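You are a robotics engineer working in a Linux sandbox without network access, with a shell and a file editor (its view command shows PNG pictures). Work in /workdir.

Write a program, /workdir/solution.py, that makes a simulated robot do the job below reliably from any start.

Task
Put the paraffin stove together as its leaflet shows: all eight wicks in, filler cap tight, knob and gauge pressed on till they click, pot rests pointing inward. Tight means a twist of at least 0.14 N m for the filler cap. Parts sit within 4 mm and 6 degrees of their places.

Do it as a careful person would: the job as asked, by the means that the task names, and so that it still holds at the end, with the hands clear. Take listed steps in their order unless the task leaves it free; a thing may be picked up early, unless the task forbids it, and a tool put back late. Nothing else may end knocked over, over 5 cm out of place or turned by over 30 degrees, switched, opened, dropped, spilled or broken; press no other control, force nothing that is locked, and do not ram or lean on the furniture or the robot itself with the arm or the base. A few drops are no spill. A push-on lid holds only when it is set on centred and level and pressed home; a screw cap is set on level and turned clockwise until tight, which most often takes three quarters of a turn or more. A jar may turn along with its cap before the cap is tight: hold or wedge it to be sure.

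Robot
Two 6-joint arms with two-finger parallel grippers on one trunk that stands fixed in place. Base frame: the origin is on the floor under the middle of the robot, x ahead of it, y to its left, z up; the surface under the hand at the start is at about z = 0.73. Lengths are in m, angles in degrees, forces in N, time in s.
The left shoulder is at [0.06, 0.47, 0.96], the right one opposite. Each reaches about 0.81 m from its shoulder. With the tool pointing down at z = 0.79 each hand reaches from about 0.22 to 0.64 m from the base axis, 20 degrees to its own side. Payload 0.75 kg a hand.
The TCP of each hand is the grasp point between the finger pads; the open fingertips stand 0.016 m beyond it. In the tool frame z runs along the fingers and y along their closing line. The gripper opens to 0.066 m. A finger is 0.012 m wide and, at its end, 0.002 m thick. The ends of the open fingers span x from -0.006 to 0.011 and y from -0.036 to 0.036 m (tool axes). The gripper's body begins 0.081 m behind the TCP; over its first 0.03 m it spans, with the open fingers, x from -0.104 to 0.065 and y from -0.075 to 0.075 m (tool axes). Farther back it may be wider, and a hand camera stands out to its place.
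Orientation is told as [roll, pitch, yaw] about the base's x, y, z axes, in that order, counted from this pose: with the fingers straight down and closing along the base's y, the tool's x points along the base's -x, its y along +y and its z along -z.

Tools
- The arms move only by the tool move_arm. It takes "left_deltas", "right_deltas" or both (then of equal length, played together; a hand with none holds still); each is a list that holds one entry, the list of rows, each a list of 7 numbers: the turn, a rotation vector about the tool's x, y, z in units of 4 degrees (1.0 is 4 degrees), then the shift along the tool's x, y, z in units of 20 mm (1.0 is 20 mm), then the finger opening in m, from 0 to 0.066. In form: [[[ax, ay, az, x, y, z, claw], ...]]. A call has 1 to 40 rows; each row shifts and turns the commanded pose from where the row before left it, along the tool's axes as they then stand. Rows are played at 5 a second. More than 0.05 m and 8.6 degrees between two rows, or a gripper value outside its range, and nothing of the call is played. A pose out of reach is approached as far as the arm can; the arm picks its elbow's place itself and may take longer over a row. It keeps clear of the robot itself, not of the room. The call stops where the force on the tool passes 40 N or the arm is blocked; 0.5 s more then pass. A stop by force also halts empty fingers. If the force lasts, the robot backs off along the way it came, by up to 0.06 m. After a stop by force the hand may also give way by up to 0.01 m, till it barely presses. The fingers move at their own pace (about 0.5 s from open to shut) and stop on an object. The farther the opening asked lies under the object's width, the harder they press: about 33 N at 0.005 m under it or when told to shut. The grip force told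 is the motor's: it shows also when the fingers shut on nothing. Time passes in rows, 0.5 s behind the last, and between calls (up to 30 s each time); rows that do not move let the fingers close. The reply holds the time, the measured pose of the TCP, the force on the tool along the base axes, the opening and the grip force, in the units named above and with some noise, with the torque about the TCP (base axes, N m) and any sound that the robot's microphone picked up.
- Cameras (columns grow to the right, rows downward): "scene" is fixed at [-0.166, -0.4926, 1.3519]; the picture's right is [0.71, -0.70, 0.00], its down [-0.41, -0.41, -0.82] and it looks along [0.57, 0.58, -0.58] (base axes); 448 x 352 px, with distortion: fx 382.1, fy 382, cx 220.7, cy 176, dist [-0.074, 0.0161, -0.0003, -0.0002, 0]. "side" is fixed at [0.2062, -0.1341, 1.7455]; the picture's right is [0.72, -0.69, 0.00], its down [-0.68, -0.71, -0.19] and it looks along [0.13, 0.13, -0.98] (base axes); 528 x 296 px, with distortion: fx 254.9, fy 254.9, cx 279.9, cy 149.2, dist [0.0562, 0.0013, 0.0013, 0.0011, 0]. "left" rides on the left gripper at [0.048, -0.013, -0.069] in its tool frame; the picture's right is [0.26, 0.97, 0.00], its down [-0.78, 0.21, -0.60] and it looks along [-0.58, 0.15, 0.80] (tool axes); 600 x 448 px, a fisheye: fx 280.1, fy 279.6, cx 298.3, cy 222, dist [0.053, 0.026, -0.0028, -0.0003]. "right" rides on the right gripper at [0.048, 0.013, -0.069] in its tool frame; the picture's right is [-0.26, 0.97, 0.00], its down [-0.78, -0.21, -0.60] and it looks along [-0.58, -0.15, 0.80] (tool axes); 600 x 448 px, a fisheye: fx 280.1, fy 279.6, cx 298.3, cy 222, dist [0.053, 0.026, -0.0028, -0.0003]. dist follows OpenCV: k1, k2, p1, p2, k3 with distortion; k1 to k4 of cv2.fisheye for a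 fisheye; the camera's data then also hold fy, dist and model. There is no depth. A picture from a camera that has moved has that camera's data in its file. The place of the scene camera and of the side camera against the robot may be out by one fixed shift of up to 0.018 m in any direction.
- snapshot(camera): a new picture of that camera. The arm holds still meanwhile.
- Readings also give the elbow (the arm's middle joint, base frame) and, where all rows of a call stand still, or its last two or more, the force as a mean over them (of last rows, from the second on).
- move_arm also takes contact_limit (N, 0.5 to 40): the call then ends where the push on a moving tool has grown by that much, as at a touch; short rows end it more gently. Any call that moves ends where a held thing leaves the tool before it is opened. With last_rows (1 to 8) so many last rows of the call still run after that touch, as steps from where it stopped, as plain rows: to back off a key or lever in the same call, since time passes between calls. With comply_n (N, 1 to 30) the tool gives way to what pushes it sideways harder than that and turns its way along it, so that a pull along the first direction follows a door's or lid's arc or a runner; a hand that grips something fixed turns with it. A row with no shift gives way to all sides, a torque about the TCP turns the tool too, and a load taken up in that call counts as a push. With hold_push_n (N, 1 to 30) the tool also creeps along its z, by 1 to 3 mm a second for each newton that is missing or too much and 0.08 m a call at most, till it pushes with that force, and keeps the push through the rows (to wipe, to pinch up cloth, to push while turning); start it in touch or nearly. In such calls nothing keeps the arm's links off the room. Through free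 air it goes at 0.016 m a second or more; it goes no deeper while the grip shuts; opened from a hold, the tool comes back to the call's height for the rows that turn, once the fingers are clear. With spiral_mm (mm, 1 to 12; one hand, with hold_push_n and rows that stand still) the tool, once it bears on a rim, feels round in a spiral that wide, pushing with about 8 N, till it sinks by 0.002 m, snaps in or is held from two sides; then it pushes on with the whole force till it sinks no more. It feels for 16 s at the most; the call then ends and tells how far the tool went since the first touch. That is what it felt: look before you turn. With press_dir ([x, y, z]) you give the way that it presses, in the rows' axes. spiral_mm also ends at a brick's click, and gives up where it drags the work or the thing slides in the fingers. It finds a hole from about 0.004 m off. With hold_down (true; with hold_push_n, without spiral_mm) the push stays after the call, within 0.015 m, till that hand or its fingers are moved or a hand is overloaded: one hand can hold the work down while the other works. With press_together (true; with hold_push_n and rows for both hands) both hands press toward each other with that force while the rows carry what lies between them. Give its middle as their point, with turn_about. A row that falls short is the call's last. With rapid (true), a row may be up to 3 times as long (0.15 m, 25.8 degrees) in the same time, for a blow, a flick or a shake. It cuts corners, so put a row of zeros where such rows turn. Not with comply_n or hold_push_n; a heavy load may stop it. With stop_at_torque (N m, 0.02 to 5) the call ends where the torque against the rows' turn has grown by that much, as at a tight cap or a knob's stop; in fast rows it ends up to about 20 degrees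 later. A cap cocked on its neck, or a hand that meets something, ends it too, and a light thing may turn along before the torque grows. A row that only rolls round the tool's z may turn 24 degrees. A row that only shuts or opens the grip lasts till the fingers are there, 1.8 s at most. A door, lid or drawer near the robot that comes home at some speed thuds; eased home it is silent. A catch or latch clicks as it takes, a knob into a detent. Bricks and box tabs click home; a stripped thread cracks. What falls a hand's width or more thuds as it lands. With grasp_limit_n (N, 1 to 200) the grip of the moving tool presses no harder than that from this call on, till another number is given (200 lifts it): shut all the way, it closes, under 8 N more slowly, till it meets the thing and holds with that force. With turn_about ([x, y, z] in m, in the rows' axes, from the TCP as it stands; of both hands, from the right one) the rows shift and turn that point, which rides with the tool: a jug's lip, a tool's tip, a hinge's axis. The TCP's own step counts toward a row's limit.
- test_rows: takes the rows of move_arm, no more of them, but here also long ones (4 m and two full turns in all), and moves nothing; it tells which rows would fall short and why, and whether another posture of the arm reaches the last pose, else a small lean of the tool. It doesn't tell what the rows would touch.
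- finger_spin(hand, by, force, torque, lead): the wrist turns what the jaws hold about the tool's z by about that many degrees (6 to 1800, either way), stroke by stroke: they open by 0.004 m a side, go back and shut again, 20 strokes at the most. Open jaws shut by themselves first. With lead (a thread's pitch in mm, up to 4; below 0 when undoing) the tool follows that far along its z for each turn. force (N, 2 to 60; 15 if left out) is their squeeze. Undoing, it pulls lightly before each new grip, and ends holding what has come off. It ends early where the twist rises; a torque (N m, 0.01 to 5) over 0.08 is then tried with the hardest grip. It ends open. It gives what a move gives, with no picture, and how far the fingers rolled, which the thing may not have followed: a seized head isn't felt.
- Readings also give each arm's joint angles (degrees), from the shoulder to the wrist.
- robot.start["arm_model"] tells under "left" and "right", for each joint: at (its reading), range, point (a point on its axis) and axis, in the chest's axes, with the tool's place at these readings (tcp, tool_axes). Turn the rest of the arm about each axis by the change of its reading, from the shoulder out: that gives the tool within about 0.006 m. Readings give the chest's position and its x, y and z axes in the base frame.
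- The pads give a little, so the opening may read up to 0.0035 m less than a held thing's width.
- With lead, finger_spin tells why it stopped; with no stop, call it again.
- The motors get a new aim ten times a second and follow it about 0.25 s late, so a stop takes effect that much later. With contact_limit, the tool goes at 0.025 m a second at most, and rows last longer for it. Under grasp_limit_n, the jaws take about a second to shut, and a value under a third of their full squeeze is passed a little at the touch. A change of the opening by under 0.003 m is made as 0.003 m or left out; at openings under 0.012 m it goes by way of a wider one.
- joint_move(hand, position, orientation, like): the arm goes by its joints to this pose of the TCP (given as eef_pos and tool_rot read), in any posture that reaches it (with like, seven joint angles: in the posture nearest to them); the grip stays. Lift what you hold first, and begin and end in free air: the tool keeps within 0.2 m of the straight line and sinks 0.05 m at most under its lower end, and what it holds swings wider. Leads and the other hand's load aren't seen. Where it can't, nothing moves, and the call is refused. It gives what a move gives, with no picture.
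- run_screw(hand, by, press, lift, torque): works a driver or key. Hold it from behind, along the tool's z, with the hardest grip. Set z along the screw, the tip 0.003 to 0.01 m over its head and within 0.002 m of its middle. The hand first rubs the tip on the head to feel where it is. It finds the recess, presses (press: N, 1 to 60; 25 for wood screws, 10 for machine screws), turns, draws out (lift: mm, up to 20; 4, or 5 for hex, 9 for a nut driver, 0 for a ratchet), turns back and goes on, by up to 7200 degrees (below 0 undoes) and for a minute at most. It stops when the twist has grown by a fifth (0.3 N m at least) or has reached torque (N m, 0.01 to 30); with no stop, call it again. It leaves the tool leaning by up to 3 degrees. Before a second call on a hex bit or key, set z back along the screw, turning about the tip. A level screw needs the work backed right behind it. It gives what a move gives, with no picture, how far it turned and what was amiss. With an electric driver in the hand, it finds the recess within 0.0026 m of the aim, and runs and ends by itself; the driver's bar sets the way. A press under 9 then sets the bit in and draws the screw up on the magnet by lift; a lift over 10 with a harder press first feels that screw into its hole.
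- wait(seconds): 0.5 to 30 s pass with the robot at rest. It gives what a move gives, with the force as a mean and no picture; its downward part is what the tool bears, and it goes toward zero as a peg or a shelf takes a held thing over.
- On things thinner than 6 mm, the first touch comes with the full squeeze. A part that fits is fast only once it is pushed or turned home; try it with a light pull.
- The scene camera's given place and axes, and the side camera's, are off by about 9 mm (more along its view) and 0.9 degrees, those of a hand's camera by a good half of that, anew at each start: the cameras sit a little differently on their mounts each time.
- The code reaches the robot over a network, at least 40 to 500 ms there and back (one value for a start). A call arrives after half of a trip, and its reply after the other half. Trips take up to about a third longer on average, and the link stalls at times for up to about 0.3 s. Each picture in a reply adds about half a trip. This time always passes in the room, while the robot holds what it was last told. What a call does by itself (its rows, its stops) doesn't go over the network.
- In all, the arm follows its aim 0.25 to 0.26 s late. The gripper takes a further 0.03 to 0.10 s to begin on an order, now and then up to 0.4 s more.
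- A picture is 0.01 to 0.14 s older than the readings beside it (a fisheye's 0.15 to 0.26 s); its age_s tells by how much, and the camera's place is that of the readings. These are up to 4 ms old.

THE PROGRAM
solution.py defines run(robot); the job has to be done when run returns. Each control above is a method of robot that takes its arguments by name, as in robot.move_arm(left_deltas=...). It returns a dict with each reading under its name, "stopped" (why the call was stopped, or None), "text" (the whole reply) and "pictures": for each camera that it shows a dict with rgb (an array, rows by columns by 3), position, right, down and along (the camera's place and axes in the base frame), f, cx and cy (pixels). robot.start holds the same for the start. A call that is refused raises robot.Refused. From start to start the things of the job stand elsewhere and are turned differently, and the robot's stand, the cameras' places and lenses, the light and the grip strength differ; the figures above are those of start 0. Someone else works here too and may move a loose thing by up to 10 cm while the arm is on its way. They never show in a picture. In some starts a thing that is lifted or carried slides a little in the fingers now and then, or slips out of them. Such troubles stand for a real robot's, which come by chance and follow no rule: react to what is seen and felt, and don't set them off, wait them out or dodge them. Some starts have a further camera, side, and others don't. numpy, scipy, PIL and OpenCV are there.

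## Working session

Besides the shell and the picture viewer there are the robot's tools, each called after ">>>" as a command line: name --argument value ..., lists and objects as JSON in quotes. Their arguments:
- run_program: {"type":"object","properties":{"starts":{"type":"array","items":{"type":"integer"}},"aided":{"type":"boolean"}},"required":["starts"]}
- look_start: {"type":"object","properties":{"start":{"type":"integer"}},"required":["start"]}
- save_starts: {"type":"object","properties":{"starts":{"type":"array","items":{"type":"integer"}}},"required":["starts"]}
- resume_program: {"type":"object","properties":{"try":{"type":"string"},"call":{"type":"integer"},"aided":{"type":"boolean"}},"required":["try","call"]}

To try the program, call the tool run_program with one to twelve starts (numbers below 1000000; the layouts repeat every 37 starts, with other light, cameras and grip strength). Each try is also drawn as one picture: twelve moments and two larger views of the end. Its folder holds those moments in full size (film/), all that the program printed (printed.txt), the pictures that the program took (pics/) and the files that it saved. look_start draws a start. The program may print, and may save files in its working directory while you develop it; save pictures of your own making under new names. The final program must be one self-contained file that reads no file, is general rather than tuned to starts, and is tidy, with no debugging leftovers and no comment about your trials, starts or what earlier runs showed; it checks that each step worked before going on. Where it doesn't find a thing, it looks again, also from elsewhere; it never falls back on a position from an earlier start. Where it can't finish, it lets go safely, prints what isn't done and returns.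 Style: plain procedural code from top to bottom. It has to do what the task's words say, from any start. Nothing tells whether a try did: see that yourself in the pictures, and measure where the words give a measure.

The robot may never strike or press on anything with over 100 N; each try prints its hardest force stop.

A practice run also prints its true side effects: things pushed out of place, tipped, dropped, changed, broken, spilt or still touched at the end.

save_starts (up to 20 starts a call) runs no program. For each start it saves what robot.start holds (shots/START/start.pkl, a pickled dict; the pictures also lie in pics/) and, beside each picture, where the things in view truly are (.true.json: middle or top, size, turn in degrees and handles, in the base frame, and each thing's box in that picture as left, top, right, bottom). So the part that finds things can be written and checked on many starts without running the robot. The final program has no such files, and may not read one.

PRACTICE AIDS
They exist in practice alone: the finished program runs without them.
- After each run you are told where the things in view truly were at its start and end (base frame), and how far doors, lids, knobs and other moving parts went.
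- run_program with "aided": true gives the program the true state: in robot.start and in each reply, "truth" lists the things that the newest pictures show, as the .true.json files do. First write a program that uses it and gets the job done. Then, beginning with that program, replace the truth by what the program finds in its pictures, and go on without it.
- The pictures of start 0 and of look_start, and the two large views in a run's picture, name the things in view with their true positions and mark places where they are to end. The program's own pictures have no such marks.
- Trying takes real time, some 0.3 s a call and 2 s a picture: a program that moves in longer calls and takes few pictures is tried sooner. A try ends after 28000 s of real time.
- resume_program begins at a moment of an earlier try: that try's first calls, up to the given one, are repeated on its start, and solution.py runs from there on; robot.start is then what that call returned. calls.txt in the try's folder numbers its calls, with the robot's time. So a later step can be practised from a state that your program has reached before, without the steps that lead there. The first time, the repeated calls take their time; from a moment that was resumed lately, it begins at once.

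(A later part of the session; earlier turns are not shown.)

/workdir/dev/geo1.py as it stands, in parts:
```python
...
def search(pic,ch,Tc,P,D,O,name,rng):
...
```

```bash
cd /workdir; cat src/80_tank.py src/90_job.py; cat dev/harness.py dev/env.py dev/build.py dev/hops.py dev/lg.sh dev/sh.py
```

```text
# ---------------------------------------------------------------- bringing the tank within reach of both hands

def tank_gaps(centres, spheres):
    """How far these spheres would be from the tank's side with its middle at each of these places."""
    body = [solid(pose(world.tank[:3, :3]), -1, 2, 0.045, (0.057, 0.057))]
    return gaps(spheres - np.pad(centres[..., None, :], [(0, 0)] * centres.ndim + [(0, 2)]), body)[..., 0]


def awkwardness(centres):
    """What it costs in reach to work with the tank's middle at these places."""
    left, right = (length(centres - SHOULDER[hand][:2]) for hand in HANDS)
    neck = np.minimum(*(length(centres + world.tank[:2, :3] @ NECK - SHOULDER[hand][:2]) for hand in HANDS))
    beyond = np.maximum([left - 0.54, right - 0.58], 0)
    return (0.3 * beyond + np.array([[16], [8]]) * beyond ** 2).sum(axis=0) + 10 * np.maximum(neck - 0.565, 0)


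def along(corners):
    """Places along paths that are given by their corners."""
    shares = np.linspace(0, 1, 9)[1:, None]
    return np.concatenate([corners[:, k, None] + shares * (corners[:, k + 1, None] - corners[:, k, None]) for k in (0, 1)], axis=1)


def loose_parts():
    return [part for part in world.parts if part.hole is None]


def in_the_way(places):
    """Which of the loose parts the tank would come too near on a path through these places."""
    feet = np.array([[*part.pose[:3, 3], radius_of(part.kind)] for part in loose_parts()]).reshape(-1, 4)
    return tank_gaps(places, feet).min(axis=-2) < np.minimum(tank_gaps(world.tank[:2, 3], feet) - 0.001, 0.018)


def plan_haul():
    """The corners of the best way for the tank: perhaps a leg to the side, then one toward the robot."""
    start, yaw = world.tank[:2, 3], heading(world.tank[:, 0])
    side, near = (np.array([turn("z", bearing + wrap(yaw - bearing, 90) + off)[:2, 0] for off in offs])
                  for bearing, offs in ((90, (-20, 0, 20)), (180, range(-24, 25, 4))))
    side = [way for way in np.concatenate([side, -side]) if plan_pull(0.04 * way, *loose_parts()).cost < np.inf]
    firsts = [[0, 0]] + [way * distance for way in side for distance in (0.04, 0.07, 0.1, 0.13)]
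    seconds = np.concatenate([[[0, 0]]] + [near * distance for distance in np.arange(0.03, 0.26, 0.01)])
    legs = np.array([[[0, 0], first, second] for first in firsts for second in seconds])
    corners = start + np.cumsum(legs, axis=1)
    costs = awkwardness(corners[:, 2]) + (0.05 * length(legs) + [0, 0.05, 0.01] * (length(legs) > 0)).sum(axis=1)
    costs[(corners[:, 2, 0] < min(world.low[0] + 0.09, start[0])) | (corners[:, :, 1].max(axis=1) > world.high[1] - 0.1)] = np.inf
    border = np.concatenate([np.linspace(a, b, 9) for a, b in (([-1, -1], [-1, 1]), ([-1, 1], [1, 1]), ([1, 1], [1, -1]), ([1, -1], [-1, -1]))])
    fixed = with_radius(np.concatenate([apply(pose(turn("z", np.degrees(rack[2])), [*rack[:2], TABLE]), with_radius(border * rack[3:5]))
                                        for rack in rack_solids()[:2]]))
    wanted = np.minimum(tank_gaps(start, fixed) - 0.003, 0.014)
    best = (costs[0], corners[0])
    for batch in np.array_split(np.argsort(costs), 40):
        if costs[batch[0]] < best[0]:
            places = along(corners[batch])
            total = costs[batch] + 0.015 * in_the_way(places).sum(axis=1)
            total[(tank_gaps(places, fixed) < wanted).any(axis=(1, 2))] = np.inf
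            best = min(best, (total.min(), corners[batch[total.argmin()]]), key=lambda each: each[0])
    return best[1]


def free_spots(part, tank_places):
    """Places on the table for a part, clear of all else, with how much room each has."""
    radius = radius_of(part.kind)
    spots = world.spots[(world.spots[:, :2] > world.low + radius).all(axis=1) & (world.spots[:, 0] < world.back - radius - 0.05)]
    room, spots = spots[:, 2] - radius, spots[:, [0, 1, 2, 2]] * [1, 1, 0, 0] + [0, 0, TABLE + 0.01, radius]
    rows = solids(part)
    rows[:, 6:8] = 1.0, TABLE
    room = np.min([room, gaps(spots, rows).min(axis=1), tank_gaps(tank_places, spots).min(axis=0) - 0.01], axis=0)
    return spots[room > 0.01, :2], room[room > 0.01]


def park(part, tank_places):
    """Sets a part aside, out of the tank's way."""
    spots, room = free_spots(part, tank_places)
    reach = np.minimum(length(spots - SHOULDER["left"][:2]), length(spots - SHOULDER["right"][:2]) + 0.06)
    costs = 2 * np.maximum(reach - 0.5, 0) + 0.2 * length(spots - part.pose[:2, 3]) + 6 * np.maximum(0.05 - room, 0)
    for spot in spots[np.argsort(costs)[:60:3]]:
        way = plan_ways(part, [on_table(pose(place=(*spot, TABLE)))])[0]
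        if way.cost < np.inf:
            return hop(part, way)
    raise Trouble("there is no room to set the %s aside" % part.kind)


def plan_pull(shift, *left_out):
    """The hand and the hold on one of the tank's sockets to slide it by a shift, as if these parts were not there."""
    best = Record(cost=np.inf)
    for socket in SOCKETS:
        ahead = unit(world.tank[:2, :3] @ socket) @ unit(shift)
        for hand, (bearing, lean) in [(hand, way) for hand in HANDS for way in grid([0, 180, 135, -135, 45, -45], range(0, 66, 8))]:
            hold = hold_at(socket - [0, 0, 0.028], heading(socket) + bearing, lean, 0.018, 3.0 * (ahead < 0) + 6.0 * (bearing % 90 > 0))
            cost = hold.cost if abs(ahead) > 0.8 else np.inf
            for share, back in ((0, 0), (0, 0.06), (1, 0), (1, 0.06)):
                if cost < best.cost:
                    tank = shifted(world.tank, *share * shift)
                    joints = joints_for(hand, backed(tank @ hold.tool, back))
                    cost += strain(joints) / 3
                    if cost < best.cost and clearance(hand, joints, hold.opening, solids(*left_out, tank=tank)) < 0.002:
                        cost = np.inf
            if cost < best.cost:
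                best = Record(cost=cost, hand=hand, hold=hold)
    return best


def pull_tank(shift):
    """Slides the tank a little way by one of its sockets, taking some of its weight."""
    plan = plan_pull(shift)
    if plan.cost == np.inf:
        raise Trouble("no hand can get hold of the tank")
    hand, hold = plan.hand, plan.hold
    LOG("pull", hand, world.tank[:2, 3], shift, hold.point, "lean %.0f" % np.degrees(np.arccos(-hold.tool[2, 2])))  #dev
    travel(hand, backed(world.tank @ hold.tool, 0.06), hold.opening)
    if not check_tank([snap(hand)]):
        raise Trouble("the tank is not where it was")
    tool = world.tank @ hold.tool
    close_in(hand, tool, 0.037)
    set_grip(hand, 0)
    held = inverse(tool_now(hand)) @ world.tank
    reply = slide(hand, shifted(tool, *shift + 0.008 * unit(shift), 0.005), step=0.006, free=False)
    LOG("   pulled", (tool_now(hand) - tool)[:3, 3] * 1000, arms[hand].force, arms[hand].width)  #dev
    slide(hand, tool_now(hand), free=False)
    move_tank(upright(tool_now(hand) @ held))
    set_grip(hand, hold.opening + 0.006)
    slide(hand, backed(tool_now(hand), 0.06), step=0.01)
    if not check_tank([snap(hand)], at_height(hold.point, 0)):
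        raise Trouble("the tank is not where it was slid to")


def bring_tank():
    """Does the next thing toward having the tank within good reach; tells whether it is there."""
    corners = plan_haul()
    LOG("haul", corners.ravel())  #dev
    shifts = [shift for shift in np.diff(corners, axis=0) if length(shift) > 0]
    if not shifts:
        return True
    places = along(corners[None])[0]
    hindering = [part for part, hinders in zip(loose_parts(), in_the_way(places)) if hinders]
    if hindering:
        park(max(hindering, key=lambda part: radius_of(part.kind)), places)
    else:
        pull_tank(shifts[0] / np.ceil(length(shifts[0]) / 0.085))
    return False


# ---------------------------------------------------------------- the job

def lay_out_seats():
    """The stations on the tank, in the leaflet's order."""
    def seat(kind, place, height, mouth, clear, play=0.0007, yaw=0.0, tilt=0.0):
        frame = world.tank @ pose(turn("z", yaw), at_height(place, height))
        return Record(kind=kind, pose=frame, depth=mouth - height, rise=clear - height, play=play, tilt=tilt, on_tank=True, misses=0)

    middle = (0, 0)
    world.seats = ([seat("cap", NECK, 0.0645, NECK[2], NECK[2]), seat("gauge", GAUGE_SPINDLE, DECK, 0.068, 0.068),
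                    seat("knob", KNOB_SPINDLE, DECK, 0.068, 0.068)]
                   + [seat("wick", tube, DECK, tube[2], 0.118) for tube in TUBES]
                   + [seat("inner sleeve", middle, PLATE, 0.1, 0.118, 0.002), seat("outer sleeve", middle, PLATE, 0.1, 0.167, 0.002),
                      seat("heat shield", middle, PLATE, RIM, 0.167, 0.002),
                      seat("flame spreader", middle, 0.157, 0.1663, 0.181, 0.002)]
                   + [seat("pot rest", socket, DECK, socket[2], socket[2], 0.001, heading(-socket), 0.8) for socket in SOCKETS])


def plan_screwing():
    """The hand and the bearing of its fingers, midway through a stroke, for turning the filler cap."""
    def cost(hand, bearing):
        return sum(strain(joints_for(hand, on_cap(bearing + swing, 0.07))) for swing in (-35, 0, 35))

    options = [(cost(hand, heading(NECK) + flip) + flip / 180, hand, heading(NECK) + flip) for hand in HANDS for flip in (0, 180)]
    if min(options)[0] == np.inf:
        raise Trouble("no hand reaches the filler cap upright")
    return min(options)[1:]


def on_cap(bearing, height):
    return world.tank @ hold_at(at_height(NECK, height), bearing, 0, 0).tool


def twist(hand, bearing, height, swings, **options):
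    reply = slide(hand, *[on_cap(bearing + swing, height) for swing in swings], free=False, **options)
    LOG("   twist %.0f w %.4f" % (swing_of(hand, bearing), arms[hand].width), reply[hand + "_ft_torque"], SOUND(reply)[:30])  #dev
    return reply


def swing_of(hand, bearing):
    return heading((inverse(on_cap(bearing, 0)) @ tool_now(hand))[:, 0]) * -1


def screw_cap(part):
    """Turns the cap in short strokes, for the burner's rim leaves no room for long ones; tells whether it got tight."""
    hand, bearing = plan_screwing()
    height, torque, torques = 0.076, 0.0, [0.0]
    travel(hand, backed(on_cap(bearing + 35, height), 0.045), 0.044)
    if not check_tank([snap(hand)]):
        raise Trouble("the tank is not where it was")
    close_in(hand, on_cap(bearing + 35, height + 0.001), 0.02)
    for _ in range(24):
        set_grip(hand, 0)
        if not 0.028 < arms[hand].width < 0.035:
            raise Trouble("the fingers missed the cap")
        reply = twist(hand, bearing, height, range(30, -36, -5), stop_at_torque=0.3)
        if reply["stopped"]:
            set_grip(hand, 0.041)
            twist(hand, bearing, height, [20])
            set_grip(hand, 0)
            for swing in range(15, -26, -4):
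                torque = twist(hand, bearing, height, [swing])[hand + "_ft_torque"][2] - np.median(torques)
                if torque > 0.33:
                    break
        else:
            torques.append(reply[hand + "_ft_torque"][2])
        set_grip(hand, 0.041)
        if torque > 0.2:
            break
        height = max(height - 0.0008, 0.068)
        twist(hand, bearing, height + 0.001, [0, 35])
    twist(hand, bearing, height, [0])
    slide(hand, backed(on_cap(bearing, height), 0.06), step=0.01)
    part.hole.pose = world.tank @ pose(place=at_height(NECK, 0.057))
    views = [snap(hand)]
    check_tank(views)
    return (check_seat(part, views) or inspect(hand, part)) and torque > 0.2


def free_for(part, holes):
    return [hole for hole in holes if hole.kind == part.kind and not any(other.hole is hole for other in world.parts if other is not part)]


def relay_spots(part):
    """A few free places on the table that both hands reach."""
    spots, room = free_spots(part, world.tank[None, :2, 3])
    costs = np.maximum(*(length(spots - SHOULDER[hand][:2]) for hand in HANDS)) + 3 * np.maximum(0.04 - room, 0)
    return [on_table(pose(place=(*spot, TABLE))) for spot in spots[np.argsort(costs)[:40:8]]]


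def next_way(part):
    """The way for a part to the free seat of its kind that is hardest to get to."""
    seats = free_for(part, world.seats)
    ways = plan_ways(part, seats)
    if max(way.cost for way in ways) > 11:
        relays = free_for(part, world.holes) if part.kind in RACKS else relay_spots(part)
        ways = plan_ways(part, seats + relays)[:len(seats)]
    if not any(way.goal is part.goal for way in ways):
        part.goal = max(ways, key=lambda way: (way.cost < np.inf, way.cost)).goal
    return next(way for way in ways if way.goal is part.goal)


def make_room(part):
    """Sets aside a loose part that keeps the hands from another one."""
    for other in sorted(loose_parts(), key=lambda other: length(other.pose[:3, 3] - part.pose[:3, 3])):
        if other is not part:
            other.held = True
            helps = next_way(part).cost < np.inf
            other.held = False
            if helps:
                return park(other, np.array([world.tank[:2, 3], part.pose[:2, 3]]))
    raise Trouble("no hand can take the %s to its place" % part.kind)


def mount(part):
    """Does the next thing toward having a part fast in its seat; tells whether it is."""
    if part.kind == "cap" and part.fitted:
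        part.fitted = screw_cap(part)
        return part.fitted
    if not part.fitted:
        way = next_way(part)
        if way.cost == np.inf:
            make_room(part)
        else:
            part.fitted = hop(part, way) and way.station is way.goal
    return part.fitted and part.kind != "cap"


def resting_place(hand):
    """The handiest free station for a hand's load as it is held; a slender part needs a hole to stay upright."""
    part = arms[hand].load
    stations = [on_table(upright(part.pose))] * (part.hole is None) + relay_spots(part)
    if part.kind in RACKS:
        stations += free_for(part, world.holes + world.seats)
    return min(stations, key=lambda station: best_stance(hand, part.kind, as_held(hand), station, solids(), False)[0]
               + 3 * station.on_tank + 20 * station.misses + 35 * (part.kind in RACKS and not station.depth))


def clear_hand(hand):
    """After a mishap: puts back what a hand still holds and takes the hand out of the way."""
    arm = arms[hand]
    anchor(hand)
    part = arm.load
    if part and gripping(hand):
        slide(hand, shifted(tool_now(hand), z=0.02), free=False)
        put(hand, resting_place(hand))
    elif part:
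        part.held, part.hole, arm.load = False, None, None
    if tool_now(hand)[2, 3] < 0.97:
        set_grip(hand, max(arm.grip, arm.width + 0.009))
        slide(hand, backed(tool_now(hand), 0.03), free=False)
    go_home(hand)


def find_again(views):
    """Notes anew where the tank, the racks and the parts that are not yet fitted stand."""
    match, frame = spot_tank(views, *WORKSPACE, heading(world.tank[:, 0]) + np.arange(-45, 46, 3))
    LOG("again: tank %.2f" % match, to_vector(inverse(world.tank) @ frame)[2:5] * [1, 1e3, 1e3])  #dev
    if match < 0.2:
        raise Trouble("the tank is not in sight")
    move_tank(frame)
    check_tank(seeing(views, apply(frame, [0, 0, RIM])))
    for kind, rack in world.racks.items():
        holes = [part.hole.place for part in world.parts if part.kind == kind and part.hole and not part.hole.on_tank]
        if holes:
            swing = 30 if len(holes) > 1 else 0
            match, frame = spot_rack(kind, views, rack[:3, 3], 0.12, heading(rack[:, 0]) + np.arange(-swing, swing + 1, 3), np.array(holes))
            LOG("again: %s %.2f" % (kind, match), to_vector(inverse(rack) @ frame)[2:5] * [1, 1e3, 1e3])  #dev
            if match > 0.2:
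                move_rack(kind, frame)
    for part in world.parts:
        if not part.fitted and part.hole and part.hole.on_tank:
            if check_seat(part, seeing(views, apply(part.pose, [0, 0, height_of(part.kind)]))) is None:
                part.hole = None
        if not part.fitted and part.hole is None:
            frame = None if part.kind in RACKS else spot_round(part.kind, views, *WORKSPACE)
            if frame is None:
                raise Trouble("the %s is not in sight" % part.kind)
            LOG("again:", part.kind, (frame - part.pose)[:2, 3] * 1000)  #dev
            part.pose = frame


def persist(step, *arguments):
    """Repeats a step until it tells that it is done; after a mishap the hands are cleared and all is looked for again."""
    mishaps, upset = 0, False
    for _ in range(20):
        try:
            if upset:
                for hand in HANDS:
                    clear_hand(hand)
                find_again(look_round([0, 90, -90, 45][(mishaps - 1) % 4]))
            upset = False
            if step(*arguments):
                return
        except (Trouble, world.robot.Refused) as trouble:
            LOG("TROUBLE", trouble)  #dev
            CHECKPOINT("trouble")  #dev
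            mishaps, upset = mishaps + 1, True
            if mishaps > 4:
                raise
    raise Trouble("a step keeps failing")


def survey():
    """Calibrates the arms and finds all the parts, looking again from elsewhere where that fails."""
    for roll in (0, 90, -90):
        try:
            views = calibrate(roll)
            try:
                return find_parts(views)
            except Trouble as trouble:
                LOG("TROUBLE", trouble)  #dev
                return find_parts(look_round(roll or 45))
        except Trouble as trouble:
            LOG("TROUBLE", trouble)  #dev
            last = trouble
    raise last


def assemble():
    survey()
    lay_out_seats()
    CHECKPOINT("surveyed")  #dev
    persist(bring_tank)
    for kind in dict.fromkeys(seat.kind for seat in world.seats):
        parts = [part for part in world.parts if part.kind == kind]
        for part in sorted(parts, key=lambda part: length(part.pose[:3, 3] - SHOULDER["right"])):
            CHECKPOINT(kind)  #dev
            persist(mount, part)


def run(robot):
    set_up_arms(robot)
    try:
        assemble()
    except (Trouble, robot.Refused) as trouble:
        print("Gave up: %s." % trouble)
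    for hand in HANDS * 3:
        try:
            clear_hand(hand)
        except (Trouble, robot.Refused) as trouble:
            print("While clearing the hands: %s." % trouble)
    undone = [part.kind for part in world.parts if not part.fitted] if world.parts else ["all parts"]
    print("Not fitted: %s." % ", ".join(undone) if undone else "The stove is put together.")
import glob,pickle,sys,time,os,re,traceback,json
sys.path.insert(0,'/workdir/dev')
_calls=[0]; _log=open('log.txt','w'); _truth=[None]; _clock=[0.0]
def _fmt(x):
    if isinstance(x,np.ndarray): return np.array2string(x,precision=3 if np.abs(x).max(initial=0)<1 else 1,suppress_small=True,max_line_width=300).replace('\n','')
    return str(x)
def LOG(*a): print('%4d'%_calls[0],*[_fmt(x) for x in a],file=_log,flush=True)
def SOUND(r):
    m=re.findall(r'(?i)(?:sound|heard|microphone)[^\n]*',r['text']); return ' '.join(m)+(' STOP '+str(r['stopped']) if r['stopped'] else '')
def SHOW(view,frame,outline_from,tag):
    scale=2; crop=360
    im=cv2.resize(np.ascontiguousarray(view.rgb[...,::-1]),None,fx=scale,fy=scale,interpolation=cv2.INTER_CUBIC)
    U=pixels_of(view,apply(frame,outline_from(apply(inverse(frame),view.camera[:3,3]),view)[:,:3])); F=sample(view.free,U)>0.5
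    if not len(U): return
    for u,f in zip(U,F): cv2.circle(im,tuple(((u+0.5)*scale-0.5).round().astype(int).tolist()),1,(0,0,255) if f else (255,120,0),-1)
    crop=int(np.clip(np.ptp(U,axis=0).max()*scale*1.25,300,im.shape[0]))
    c=((U.min(0)+U.max(0))/2*scale).astype(int); x0=int(np.clip(c[0]-crop//2,0,im.shape[1]-crop)); y0=int(np.clip(c[1]-crop//2,0,im.shape[0]-crop))
    os.makedirs('show',exist_ok=True); cv2.imwrite('show/%04d_%s.jpg'%(getattr(view,'call',_calls[0]),tag),im[y0:y0+crop,x0:x0+crop])
def CHECKPOINT(name):
    os.makedirs('ck',exist_ok=True)
    pickle.dump((_calls[0],dict(arms),{k:v for k,v in vars(world).items() if k!='robot'}),open('ck/%04d_%s.pkl'%(_calls[0],name.replace(' ','_')),'wb'))
def TRUTH(kind,frame):
    """true centre minus believed, mm"""
    names={'wick':'stove wick','tank':'stove tank'}; c=apply(frame,{'tank':[0,0,.05],'pot rest':[.0225,0,.074],'flame spreader':[0,0,.013]}.get(kind) or [0,0,SHAPES[kind].height/2])
    T=[t for t in (_truth[0] or []) if t['name']==names.get(kind,kind) or (kind in('cap','gauge','knob') and kind in t['name'])]
    if not T: return ''
    t=min(T,key=lambda t:length(t['centre']-c)); return 'truth-est %s tilt %s'%(_fmt((t['centre']-c)*1000),t['tilt'])
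for _f in sorted(glob.glob('/workdir/src/*.py')): exec(compile(open(_f).read(),_f,'exec'))
_as_view=as_view
def as_view(hand,picture):
    v=_as_view(hand,picture); v.call=_calls[0]; os.makedirs('views',exist_ok=True)
    keep={k:x for k,x in vars(v).items() if k not in('colour','shades','free','rgb')}; keep['truth']=_truth[0]
    keep['png']=cv2.imencode('.png',np.ascontiguousarray(v.rgb))[1]
    pickle.dump((keep,dict(arms),{k:x for k,x in vars(world).items() if k not in('robot','views')}),open('views/%04d.pkl'%_calls[0],'wb')); return v
class Proxy:
    def __init__(s,r): s.r=r; s.start=r.start; s.Refused=r.Refused; s.f=open('texts.txt','w')
    def __getattr__(s,n):
        f=getattr(s.r,n)
        def call(**k):
            r=f(**k); _calls[0]+=1; _clock[0]=r.get('clock',_clock[0])
            if n=='snapshot': _truth[0]=r.get('truth')
            else:
                print('#',_calls[0],n,{a:b for a,b in k.items() if 'deltas' not in a},r.get('text'),file=s.f,flush=True)
                if SOUND(r): LOG('   !!',SOUND(r))
            return r
        return call
_run=globals().get('run')
def run(robot):
    t0=time.process_time(); robot=Proxy(robot)
    try: exec(open('/workdir/dev/main.py').read(),globals()); main(robot)
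    except Exception as e: LOG(traceback.format_exc()); print('EXC',repr(e))
    print('calls',_calls[0],'clock',_clock[0],'cpu %.0f'%(time.process_time()-t0))
def resume(robot,path):
    n,a,w=pickle.load(open(glob.glob('/workdir/runs/'+path+'*')[0],'rb')); _calls[0]=n; arms.update(a); vars(world).update(w); world.robot=robot
def resume_view(robot,run,n):
    v,a,w=pickle.load(open('/workdir/runs/%s/views/%04d.pkl'%(run,n),'rb')); _calls[0]=n; arms.update(a); vars(world).update(w); world.robot=robot
def true_of(name,cam='scene'):
    r=world.robot.snapshot(camera=cam); return [t for t in r['truth'] if t['name']==name]
START=int(os.getcwd().split('start')[-1].split('_')[0]) if 'start' in os.getcwd() else -1
_take=take_readings; _states=open('states.pkl','wb')
def _state(): return dict(arms),{k:v for k,v in vars(world).items() if k not in('robot','views')}
def take_readings(reply):
    _take(reply); pickle.dump((_calls[0],*_state()),_states); _states.flush()
def resume_call(robot,run,n):
    f=open('/workdir/runs/%s/states.pkl'%run,'rb')
    while True:
        k,a,w=pickle.load(f)
        if k==n: break
    _calls[0]=n; arms.update(a); vars(world).update(w); world.robot=robot
def in_tank(hand): return apply(inverse(world.tank),(tool_now(hand)@arms[hand].held)[:3,3])*1000
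import glob,pickle,sys,time
sys.path.insert(0,'/workdir/dev')
def LOG(*a): pass
def SHOW(*a,**k): pass
def SOUND(r): return ""
for _f in sorted(glob.glob('/workdir/src/*.py')): exec(compile(open(_f).read(),_f,'exec'))
from mont import mont
np.set_printoptions(precision=2,suppress=True,linewidth=200)
def load(s):
    set_up_arms(Record(start=pickle.load(open(f'/workdir/shots/{s}/start.pkl','rb'))))
    tr,L=pickle.load(open(sorted(glob.glob(f'/workdir/runs/*_start{s}/survey.pkl'))[-1],'rb'))
    return tr,[refresh(v) for v in L]
def draw(view,frame,outline_from,scale=2,crop=None,col=(0,0,255),im=None):
    if im is None: im=cv2.resize(np.ascontiguousarray(view.rgb[...,::-1]),None,fx=scale,fy=scale,interpolation=cv2.INTER_CUBIC)
    U=pixels_of(view,apply(frame,outline_from(apply(inverse(frame),view.camera[:3,3]),view)[:,:3])); F=sample(view.free,U)>0.5
    for u,f in zip(U,F): cv2.circle(im,tuple(((u+0.5)*scale-0.5).round().astype(int).tolist()),1,col if f else (120,120,120),-1)
    if crop:
        c=((U.min(0)+U.max(0))/2*scale).astype(int); x0=np.clip(c[0]-crop//2,0,im.shape[1]-crop); y0=np.clip(c[1]-crop//2,0,im.shape[0]-crop); im=im[y0:y0+crop,x0:x0+crop].copy()
    return im
def state(run,n=None):
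    f=open('/workdir/runs/%s/states.pkl'%run,'rb')
    while True:
        try: k,a,w=pickle.load(f)
        except EOFError: break
        if k==n: break
    arms.update(a); vars(world).update(w); return k
def view_at(run,n):
    v,a,w=pickle.load(open('/workdir/runs/%s/views/%04d.pkl'%(run,n),'rb')); arms.update(a); vars(world).update(w)
    v=Record(**v); v.rgb=cv2.imdecode(v.png,1); return refresh(v)
def TRUTH(*a): return ''
def CHECKPOINT(*a): pass
def survey_views(run):
    """calibrated survey views of a run, and the truth seen in them"""
    if 'survey' in run:
        a,w=pickle.load(open('/tmp/world%s.pkl'%run[6:],'rb')); arms.update(a); world.tank=w['tank']; world.old=w
        return [refresh(v) for v in pickle.load(open('/workdir/runs/012_start%s/survey.pkl'%run[6:],'rb'))[1] if v.tag!='fing']
    fs=sorted(glob.glob('/workdir/runs/%s/views/*.pkl'%run)); V=[]
    for f in fs:
        v,a,w=pickle.load(open(f,'rb'))
        if w['parts']: break
        v=Record(**v); v.rgb=cv2.imdecode(v.png,1)
        if v.tool[2,2]<-0.7 or v.tool[2,3]<1.05: V.append(v)
    n,a,w=pickle.load(open(glob.glob('/workdir/runs/%s/ck/*surveyed*'%run)[0],'rb')); arms.update(a); world.tank=w['tank']; world.old=w
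    return [refresh(v) for v in V]
import glob,re
s=''.join(open(f).read() for f in sorted(glob.glob('/workdir/src/*.py')))
s=''.join(l for l in s.splitlines(True) if not l.rstrip().endswith('#dev'))
open('/workdir/final.py','w').write(s); compile(s,'final','exec'); print(len(s.splitlines()),'lines', [w for w in ('LOG','SHOW(','TRUTH','CHECKPOINT') if w in s])
import sys,glob,re
# one token per hop: kind hand lean : number of lowerings ; troubles
for run in sorted(glob.glob('/workdir/runs/%s_*'%sys.argv[1]),key=lambda r:int(r.split('start')[1])):
    out=[]
    for l in open(run+'/log.txt'):
        m=re.match(r'\s*(\d+) hop (\w+).*? (left|right) cost.*lean (\d+)',l)
        if m: out.append([m[2][:2]+m[3][0]+m[4],0,m[1]])
        elif 'lowered' in l: out[-1][1]+=1
        elif 'TROUBLE' in l: out.append(['<%s:%s>'%(l.split()[0],l.split('TROUBLE')[1].strip()[:46]),0,''])
        elif 'STOP' in l and 'torque' not in l: out.append(['<%s:STOP %s>'%(l.split()[0],l.split('STOP')[1].strip()[:46]),0,''])
    print(run.split('start')[1],' '.join((t if t[0]=='<' else '%s@%s*%d'%(t,c,n)) for t,n,c in out if n!=1 or t[:2] in sys.argv[2:]))
#!/bin/bash
# lg.sh run from to [extra grep -v patterns]
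awk -v a=${2:-58} -v b=${3:-99999} '$1+0>=a && $1+0<=b' /workdir/runs/$1/log.txt | grep -v -e settle -e ' step ' -e route -e 'anchor' -e twist -e 'at grasp' -e lifted ${4:+-e "$4"} | sed 's/truth-est/te/; s/  */ /g; s/; the comman.*//; s/STOP stopped in row//' | cut -c1-150
import sys,glob,cv2,numpy as np,os
# usage: sh.py size cols file-globs...
size,cols=int(sys.argv[1]),int(sys.argv[2]); fs=[f for g in sys.argv[3:] for f in sorted(glob.glob('/workdir/runs/'+g))]
ims=[]
for f in fs:
    im=cv2.imread(f); k=size/max(im.shape[:2]); im=cv2.resize(im,None,fx=k,fy=k,interpolation=cv2.INTER_AREA); o=np.zeros((size,size,3),np.uint8); o[:im.shape[0],:im.shape[1]]=im[:size,:size]
    p=f.split('/'); cv2.putText(o,p[3].split('start')[-1]+':'+p[-1][:-4],(2,12),0,0.45,(0,255,255),1); ims.append(o)
while len(ims)%cols: ims.append(ims[0]*0)
cv2.imwrite('/workdir/v/m.jpg',np.vstack([np.hstack(ims[i:i+cols]) for i in range(0,len(ims),cols)]),[1,88]); print(len(fs))
```

```bash
cd /workdir/runs; grep -H "left the tool" */log.txt | cut -c1-110 | sed 's/ *!! */ /' | head -40; echo; for r in 0[34]*; do n=$(grep -c ' hop ' $r/log.txt 2>/dev/null); echo -n "$r:$n "; done; echo; grep -H "again: \(wick\|pot rest\)" 04*/log.txt | awk '{print}' | cut -c1-100 | head -40
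```

```text
013_start0/log.txt: 109 STOP stopped in row 30 (right hand): the held thing left the tool; the commande
013_start0/log.txt: 109    pulled [ 0.083 -0.696 -0.463] [24.2 -7.1 -1.1] [1.5 2.8 0.7] 0.0 stopped in row 30 
013_start1/log.txt: 110 STOP stopped in row 36 (right hand): the held thing left the tool; the commande
013_start1/log.txt: 110    pulled [ 0.763 -0.206 -0.48 ] [ 6.  -2.9 -2. ] [-0.7 -1.8  0.3] 0.0 stopped in row 
013_start2/log.txt:  91 STOP stopped in row 23 (left hand): the held thing left the tool; the commanded
013_start2/log.txt:  91    pulled [ 0.168 -0.471  0.14 ] [29.1  4.   2.5] [-1.2  0.5 -0.3] 0.0 stopped in row 
035_start14/log.txt: 460 STOP stopped in row 6 (left hand): the held thing left the tool; the commanded
035_start14/log.txt: 461 TROUBLE the left arm was stopped: stopped in row 6 (left hand): the held thing left t
041_start13/log.txt: 584 STOP stopped in row 8 (left hand): the held thing left the tool; the commanded
041_start13/log.txt: 585 TROUBLE the left arm was stopped: stopped in row 8 (left hand): the held thing left t
041_start13/log.txt: 667 STOP stopped in row 7 (left hand): the held thing left the tool; the commanded
041_start13/log.txt: 668 TROUBLE the left arm was stopped: stopped in row 7 (left hand): the held thing left t
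041_start13/log.txt:1776 STOP stopped in row 3 (right hand): the held thing left the tool; the commande
041_start35/log.txt:1038 heard: thud STOP stopped in row 6 (left hand): the held thing left the tool; th
041_start35/log.txt:1039 TROUBLE the left arm was stopped: stopped in row 6 (left hand): the held thing left t

030_start0:19 030_start3:3 030_start5:7 030_start7:19 031_start0:0 032_start7:0 033_start7:0 034_start0:0 035_start12:21 035_start13:2 035_start14:27 035_start15:15 035_start16:21 035_start17:7 035_start18:11 035_start19:31 035_start20:23 035_start21:24 035_start22:23 035_start23:22 036_start14:0 037_start14:0 038_start14:5 039_start14:5 040_start13: 041_start13:29 041_start25:23 041_start26:23 041_start27:23 041_start29:25 041_start30:29 041_start31:24 041_start32:24 041_start33:18 041_start34:26 041_start35:23 041_start9:22 
041_start13/log.txt: 615 again: pot rest 0.55 [ 0.  -2.  -0.3]
041_start13/log.txt: 698 again: pot rest 0.57 [0.  2.  0.3]
041_start13/log.txt: 923 again: pot rest 0.53 [ 3.  -4.9  5.3]
041_start13/log.txt:1462 again: pot rest 0.71 [ 9.  -1.4 -6.2]
041_start13/log.txt:1513 again: pot rest 0.55 [-3.   2.4  7.9]
041_start13/log.txt:1561 again: pot rest 0.62 [ 0.  2. -0.]
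041_start25/log.txt: 261 again: wick 0.65 [0. 0. 0.]
041_start25/log.txt: 261 again: pot rest 0.44 [ 0.  0. -0.]
041_start25/log.txt: 956 again: pot rest 0.26 [ 3. -6. -8.]
041_start25/log.txt:1000 again: pot rest 0.65 [ 0.   1.9 -2.1]
041_start25/log.txt:1046 again: pot rest 0.61 [-3.   0.1  2. ]
041_start25/log.txt:1092 again: pot rest 0.42 [ 3. -2. -2.]
041_start26/log.txt: 196 again: wick 0.59 [ 0.   0.8 -1.8]
041_start26/log.txt: 196 again: pot rest 0.25 [ 0.  0. -0.]
041_start26/log.txt: 240 again: wick 0.64 [ 0.  -0.8  1.8]
041_start26/log.txt: 240 again: pot rest 0.59 [ 0.   0.4 -2. ]
041_start26/log.txt: 284 again: wick 0.58 [ 0. -0. -0.]
041_start26/log.txt: 284 again: pot rest 0.45 [ 0.  -2.4  1.5]
041_start26/log.txt: 454 again: wick 0.61 [ 0.   0.8 -1.8]
041_start26/log.txt: 454 again: pot rest 0.25 [0.  2.  0.4]
041_start26/log.txt: 498 again: wick 0.62 [ 0.  -0.8  1.8]
041_start26/log.txt: 498 again: pot rest 0.60 [ 0.   0.4 -2. ]
041_start26/log.txt: 542 again: wick 0.59 [ 0. -0. -0.]
041_start26/log.txt: 542 again: pot rest 0.44 [ 0.  -2.4  1.5]
041_start26/log.txt:1336 again: pot rest 0.13 [  21.  -199.2   61.9]
041_start26/log.txt:1380 again: pot rest 0.58 [ 0.  0. -0.]
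041_start26/log.txt:1424 again: pot rest 0.38 [ 0.  0. -0.]
041_start26/log.txt:1468 again: pot rest 0.33 [ 3.  -0.5 40.8]
041_start27/log.txt: 375 again: wick 0.62 [0. 0. 0.]
041_start27/log.txt: 375 again: pot rest 0.49 [ 0.  0. -0.]
041_start27/log.txt: 905 again: pot rest 0.36 [ 3.  -6.  -6.6]
041_start27/log.txt: 949 again: pot rest 0.69 [-3.   1.9  0.6]
041_start27/log.txt: 995 again: pot rest 0.58 [ 0.  0. -0.]
041_start27/log.txt:1041 again: pot rest 0.62 [ 0.  0. -0.]
041_start29/log.txt:1827 again: pot rest 0.45 [ 3.  -9.6  3.5]
041_start29/log.txt:1878 again: pot rest 0.48 [ 0.  -2.4 -1.5]
041_start29/log.txt:1926 again: pot rest 0.46 [0.  2.4 1.5]
041_start30/log.txt:  89 again: wick 0.65 [0. 0. 0.]
041_start30/log.txt:  89 again: pot rest 0.48 [ 0.  0. -0.]
041_start30/log.txt:1057 again: pot rest 0.21 [   0.  -169.6  103.3]
```

```bash
cd /workdir; dev/lg.sh 035_start14 452 470; echo; dev/lg.sh 041_start13 575 590; dev/lg.sh 041_start13 660 670; echo; dev/lg.sh 041_start35 1025 1042; echo; grep -h "^ *[0-9]* *load wick" runs/041_*/log.txt | awk '{gsub(/[\[\]]/," "); a=sqrt($5*$5+$6*$6); if (a>3.5) print}' | cut -c1-120 | head -30; grep -h "^ *[0-9]* *load wick" runs/041_*/log.txt | wc -l
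```

```text
 453 tank 0.59/110 [ 0.13 0.263 -0.128 0.419]
 453 seat outer sleeve 0.81/73 [ 0.27 -0.095 0. 0.563 0.589 0.495] te [-1.8 3.2 -0.8] tilt 0
 453 hop heat shield left cost 4.0 [ 0. -0.059 0.076] lean 0 from [0.585 0.321] to [0.349 0.127] goal [0.349 0.127]
 455 part heat shield 0.94/163 [ 0. 0. -0. -1.1 0.9 -0.3] te [-4.4 5.6 0.3] tilt 0
 458 width 0.0020
 460 !!  6 (left hand): the held thing left the tool
 461 TROUBLE the left arm was stopped: stopped in row 6 (left hand): the held thing left the tool

 577 tank 0.60/87 [ 0.095 0.061 -0.499 0.73 ]
 577 seat wick 1.00/17 [ 1.3 -0.4 -0. -0. -0.2 -0.4] te [-0.9 1. 0.4] tilt 0
 577 hop inner sleeve left cost 4.2 [0. 0. 0.058] lean 0 from [0.332 0.28 ] to [0.393 0.039] goal [0.393 0.039]
 580 part inner sleeve 0.69/83 [ 0. -0. -0. 0.4 1.3 -0.3] te [-0.9 1.2 0.3] tilt 0
 583 width 0.0496
 584 !!  8 (left hand): the held thing left the tool
 585 TROUBLE the left arm was stopped: stopped in row 8 (left hand): the held thing left the tool
 661 tank 0.78/183 [-0.031 -0.081 -0.275 -0.644]
 661 seat outer sleeve 0.87/83 [-0.3 -0.3 -0. 1.2 -0.6 -1.1] te [-0.8 1.9 0.8] tilt 0
 661 hop heat shield left cost 4.0 [ 0. -0.059 0.076] lean 0 from [0.575 0.245] to [0.393 0.039] goal [0.393 0.039]
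 663 part heat shield 0.96/158 [ 0.002 -0.002 -0. 0.385 0.051 0.035] te [-1.9 2.5 -0. ] tilt 0
 666 width 0.0022
 667 !!  7 (left hand): the held thing left the tool
 668 TROUBLE the left arm was stopped: stopped in row 7 (left hand): the held thing left the tool

1029 tank 0.66/660 [ 0.109 -0.28 -0.155 -0.489]
1029 seat pot rest 0.66/291 [ 0. 0.4 -0.8 -0.5 -0.3 -1.7] te [4.3 1.8 2.2] tilt 1
1029 hop pot rest left cost 5.3 [0.002 0. 0.134] lean 20 from [ 0.352 -0.053] to [0.447 0.02 ] goal [0.447 0.02 ]
1032 tank 0.81/92 [-0.504 0.292 0.192 -0.562]
1032 seat pot rest 0.58/67 [-2.7 2.7 -0.6 -1. -4.9 12.6] te [ 3.3 -0.4 -11. ] tilt 1
1036 width 0.0091
1038 !! heard: thud  6 (left hand): the held thing left the tool
1039 TROUBLE the left arm was stopped: stopped in row 6 (left hand): the held thing left the tool

 395    load wick 0.49/18   -1.7  12.8   0.  -12.5  -1.8  -0.   truth-est   4.4 -4.5  1.4  tilt 0
96
```

```bash
cd /workdir; grep -H "^ *[0-9]* *load " runs/035_*/log.txt runs/041_*/log.txt | grep -v "pot rest" | python3 -c "
import sys,re
n=0
for l in sys.stdin:
    m=re.search(r'runs/(\S+)/log.txt:\s*(\d+)\s+load (.*?) (\d\.\d+/\d+) \[(.*?)\]',l); v=[float(x) for x in m[5].split()]; n+=1
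    piv=(v[0]**2+v[1]**2)**.5
    if piv>3 or abs(v[5])>2.5: print(m[1],m[2],m[3],m[4],v)
print(n)
" | head -50
```

```text
035_start12 282 wick 0.65/24 [-0.8, 5.7, 0.0, -8.3, -0.9, -3.1]
035_start14 307 wick 0.82/28 [1.5, -4.4, 0.0, 3.2, 0.8, -3.1]
035_start14 324 wick 0.85/28 [1.0, -3.5, -0.1, 1.7, 0.1, -3.6]
035_start14 361 wick 0.84/27 [1.4, -4.0, -0.1, 1.4, 0.1, -3.1]
035_start15 254 gauge 0.94/31 [0.0, 11.7, -0.0, -2.6, 0.1, 1.0]
035_start15 263 gauge 0.50/17 [-0.7, 8.9, 0.0, -1.7, -0.2, 0.6]
035_start15 270 gauge 0.47/16 [0.5, 10.1, -0.0, -1.5, 0.4, 0.7]
035_start15 280 gauge 0.85/28 [0.5, 5.9, -0.0, -1.1, 0.1, 0.8]
035_start15 453 wick 0.84/32 [-0.8, -8.6, 0.0, 6.0, -0.2, -6.5]
035_start15 459 wick 0.81/35 [-0.8, -4.9, 0.0, 3.3, -0.6, -5.4]
035_start16 217 gauge 0.94/30 [1.2, 7.6, -0.0, -1.9, 0.3, 1.0]
035_start16 274 knob 0.92/23 [-0.6, 5.6, -0.0, -0.7, -0.2, 0.1]
035_start16 314 wick 0.94/33 [-0.3, -4.0, 0.0, 2.7, -0.0, -3.3]
035_start16 335 wick 0.92/34 [-0.8, -6.7, 0.0, 3.7, -0.3, -5.9]
035_start16 353 wick 0.87/34 [-0.6, -8.4, 0.1, 5.1, -0.0, -6.4]
035_start16 388 wick 0.76/28 [-1.1, -6.1, 0.0, 2.4, -0.0, -4.3]
035_start16 424 wick 0.83/29 [-0.9, -3.4, 0.0, 1.7, -0.2, -3.4]
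035_start16 443 inner sleeve 0.64/64 [0.3, -0.7, 0.0, 0.6, 0.2, -4.8]
035_start17 222 wick 0.88/35 [-2.0, -8.4, 0.0, 3.9, -0.9, -7.6]
035_start17 228 wick 0.93/41 [-1.0, -2.2, -0.1, 1.1, -0.5, -3.2]
035_start18 80 inner sleeve 0.75/72 [0.3, -0.3, -0.0, -0.0, 0.1, -4.0]
035_start18 267 wick 0.89/33 [-0.4, -3.0, 0.0, 2.7, -0.3, -2.2]
035_start18 308 wick 0.59/24 [-1.9, 5.3, -0.0, -8.0, -2.0, -11.2]
035_start19 390 wick 0.92/34 [0.8, -4.4, 0.0, 1.3, 0.4, -3.9]
035_start20 67 cap 0.96/23 [0.0, -3.6, -0.0, 0.7, 0.1, -0.5]
035_start20 118 cap 0.96/23 [0.7, -5.3, -0.0, 0.7, 0.0, -0.0]
035_start20 302 wick 1.00/34 [-0.5, -4.3, 0.1, 3.4, 0.2, -2.7]
035_start20 322 wick 1.00/34 [-1.0, -2.9, 0.0, 1.8, -0.5, -3.1]
035_start20 341 wick 0.86/31 [-1.1, -6.5, 0.1, 4.4, -0.3, -5.4]
035_start20 378 wick 0.94/33 [-2.1, -5.9, 0.1, 3.4, -0.9, -4.7]
035_start20 384 wick 0.88/36 [-0.9, -4.6, 0.2, 2.2, -0.3, -4.2]
035_start21 80 cap 0.91/20 [0.8, -3.1, 0.1, 0.3, 0.2, -0.1]
035_start21 195 gauge 0.94/32 [1.0, 12.7, -0.0, -3.0, 0.0, 1.3]
035_start21 202 gauge 0.68/23 [-0.2, 6.2, 0.0, -1.4, -0.2, 0.5]
035_start21 402 wick 0.94/34 [-0.2, -2.7, 0.0, 1.9, -0.0, -2.9]
035_start21 466 wick 0.97/34 [-0.4, -4.0, 0.0, 2.6, -0.1, -3.2]
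035_start22 340 wick 0.75/27 [1.1, -2.8, -0.0, 2.6, 0.7, -0.5]
035_start23 313 wick 0.91/32 [-0.9, -3.9, 0.1, 2.8, -0.4, -2.8]
035_start23 333 wick 0.92/33 [-0.5, -3.5, 0.0, 2.5, -0.1, -2.8]
035_start23 351 wick 0.97/32 [-1.3, -3.7, 0.1, 2.8, -0.8, -2.1]
035_start23 371 wick 0.83/30 [-0.8, -3.9, 0.0, 3.0, -0.4, -2.6]
035_start23 428 wick 0.83/29 [-0.9, -3.0, 0.0, 1.3, -0.7, -3.3]
041_start13 234 knob 0.48/11 [-3.0, -2.9, -0.2, 1.1, -0.8, 1.2]
041_start26 294 cap 0.92/22 [0.3, -5.0, -0.0, 0.7, 0.0, -0.4]
041_start26 979 flame spreader 0.36/10 [0.1, -4.4, -0.0, 1.6, -0.0, -0.3]
041_start27 97 cap 1.00/24 [0.9, -3.1, -0.0, 0.5, 0.4, 0.9]
041_start29 395 wick 0.49/18 [-1.7, 12.8, 0.0, -12.5, -1.8, -0.0]
041_start31 632 inner sleeve 0.70/69 [-0.1, -0.6, 0.0, -0.0, -0.1, -6.0]
041_start32 81 cap 0.95/21 [0.4, -3.6, 0.0, 0.4, 0.2, 0.5]
419
```

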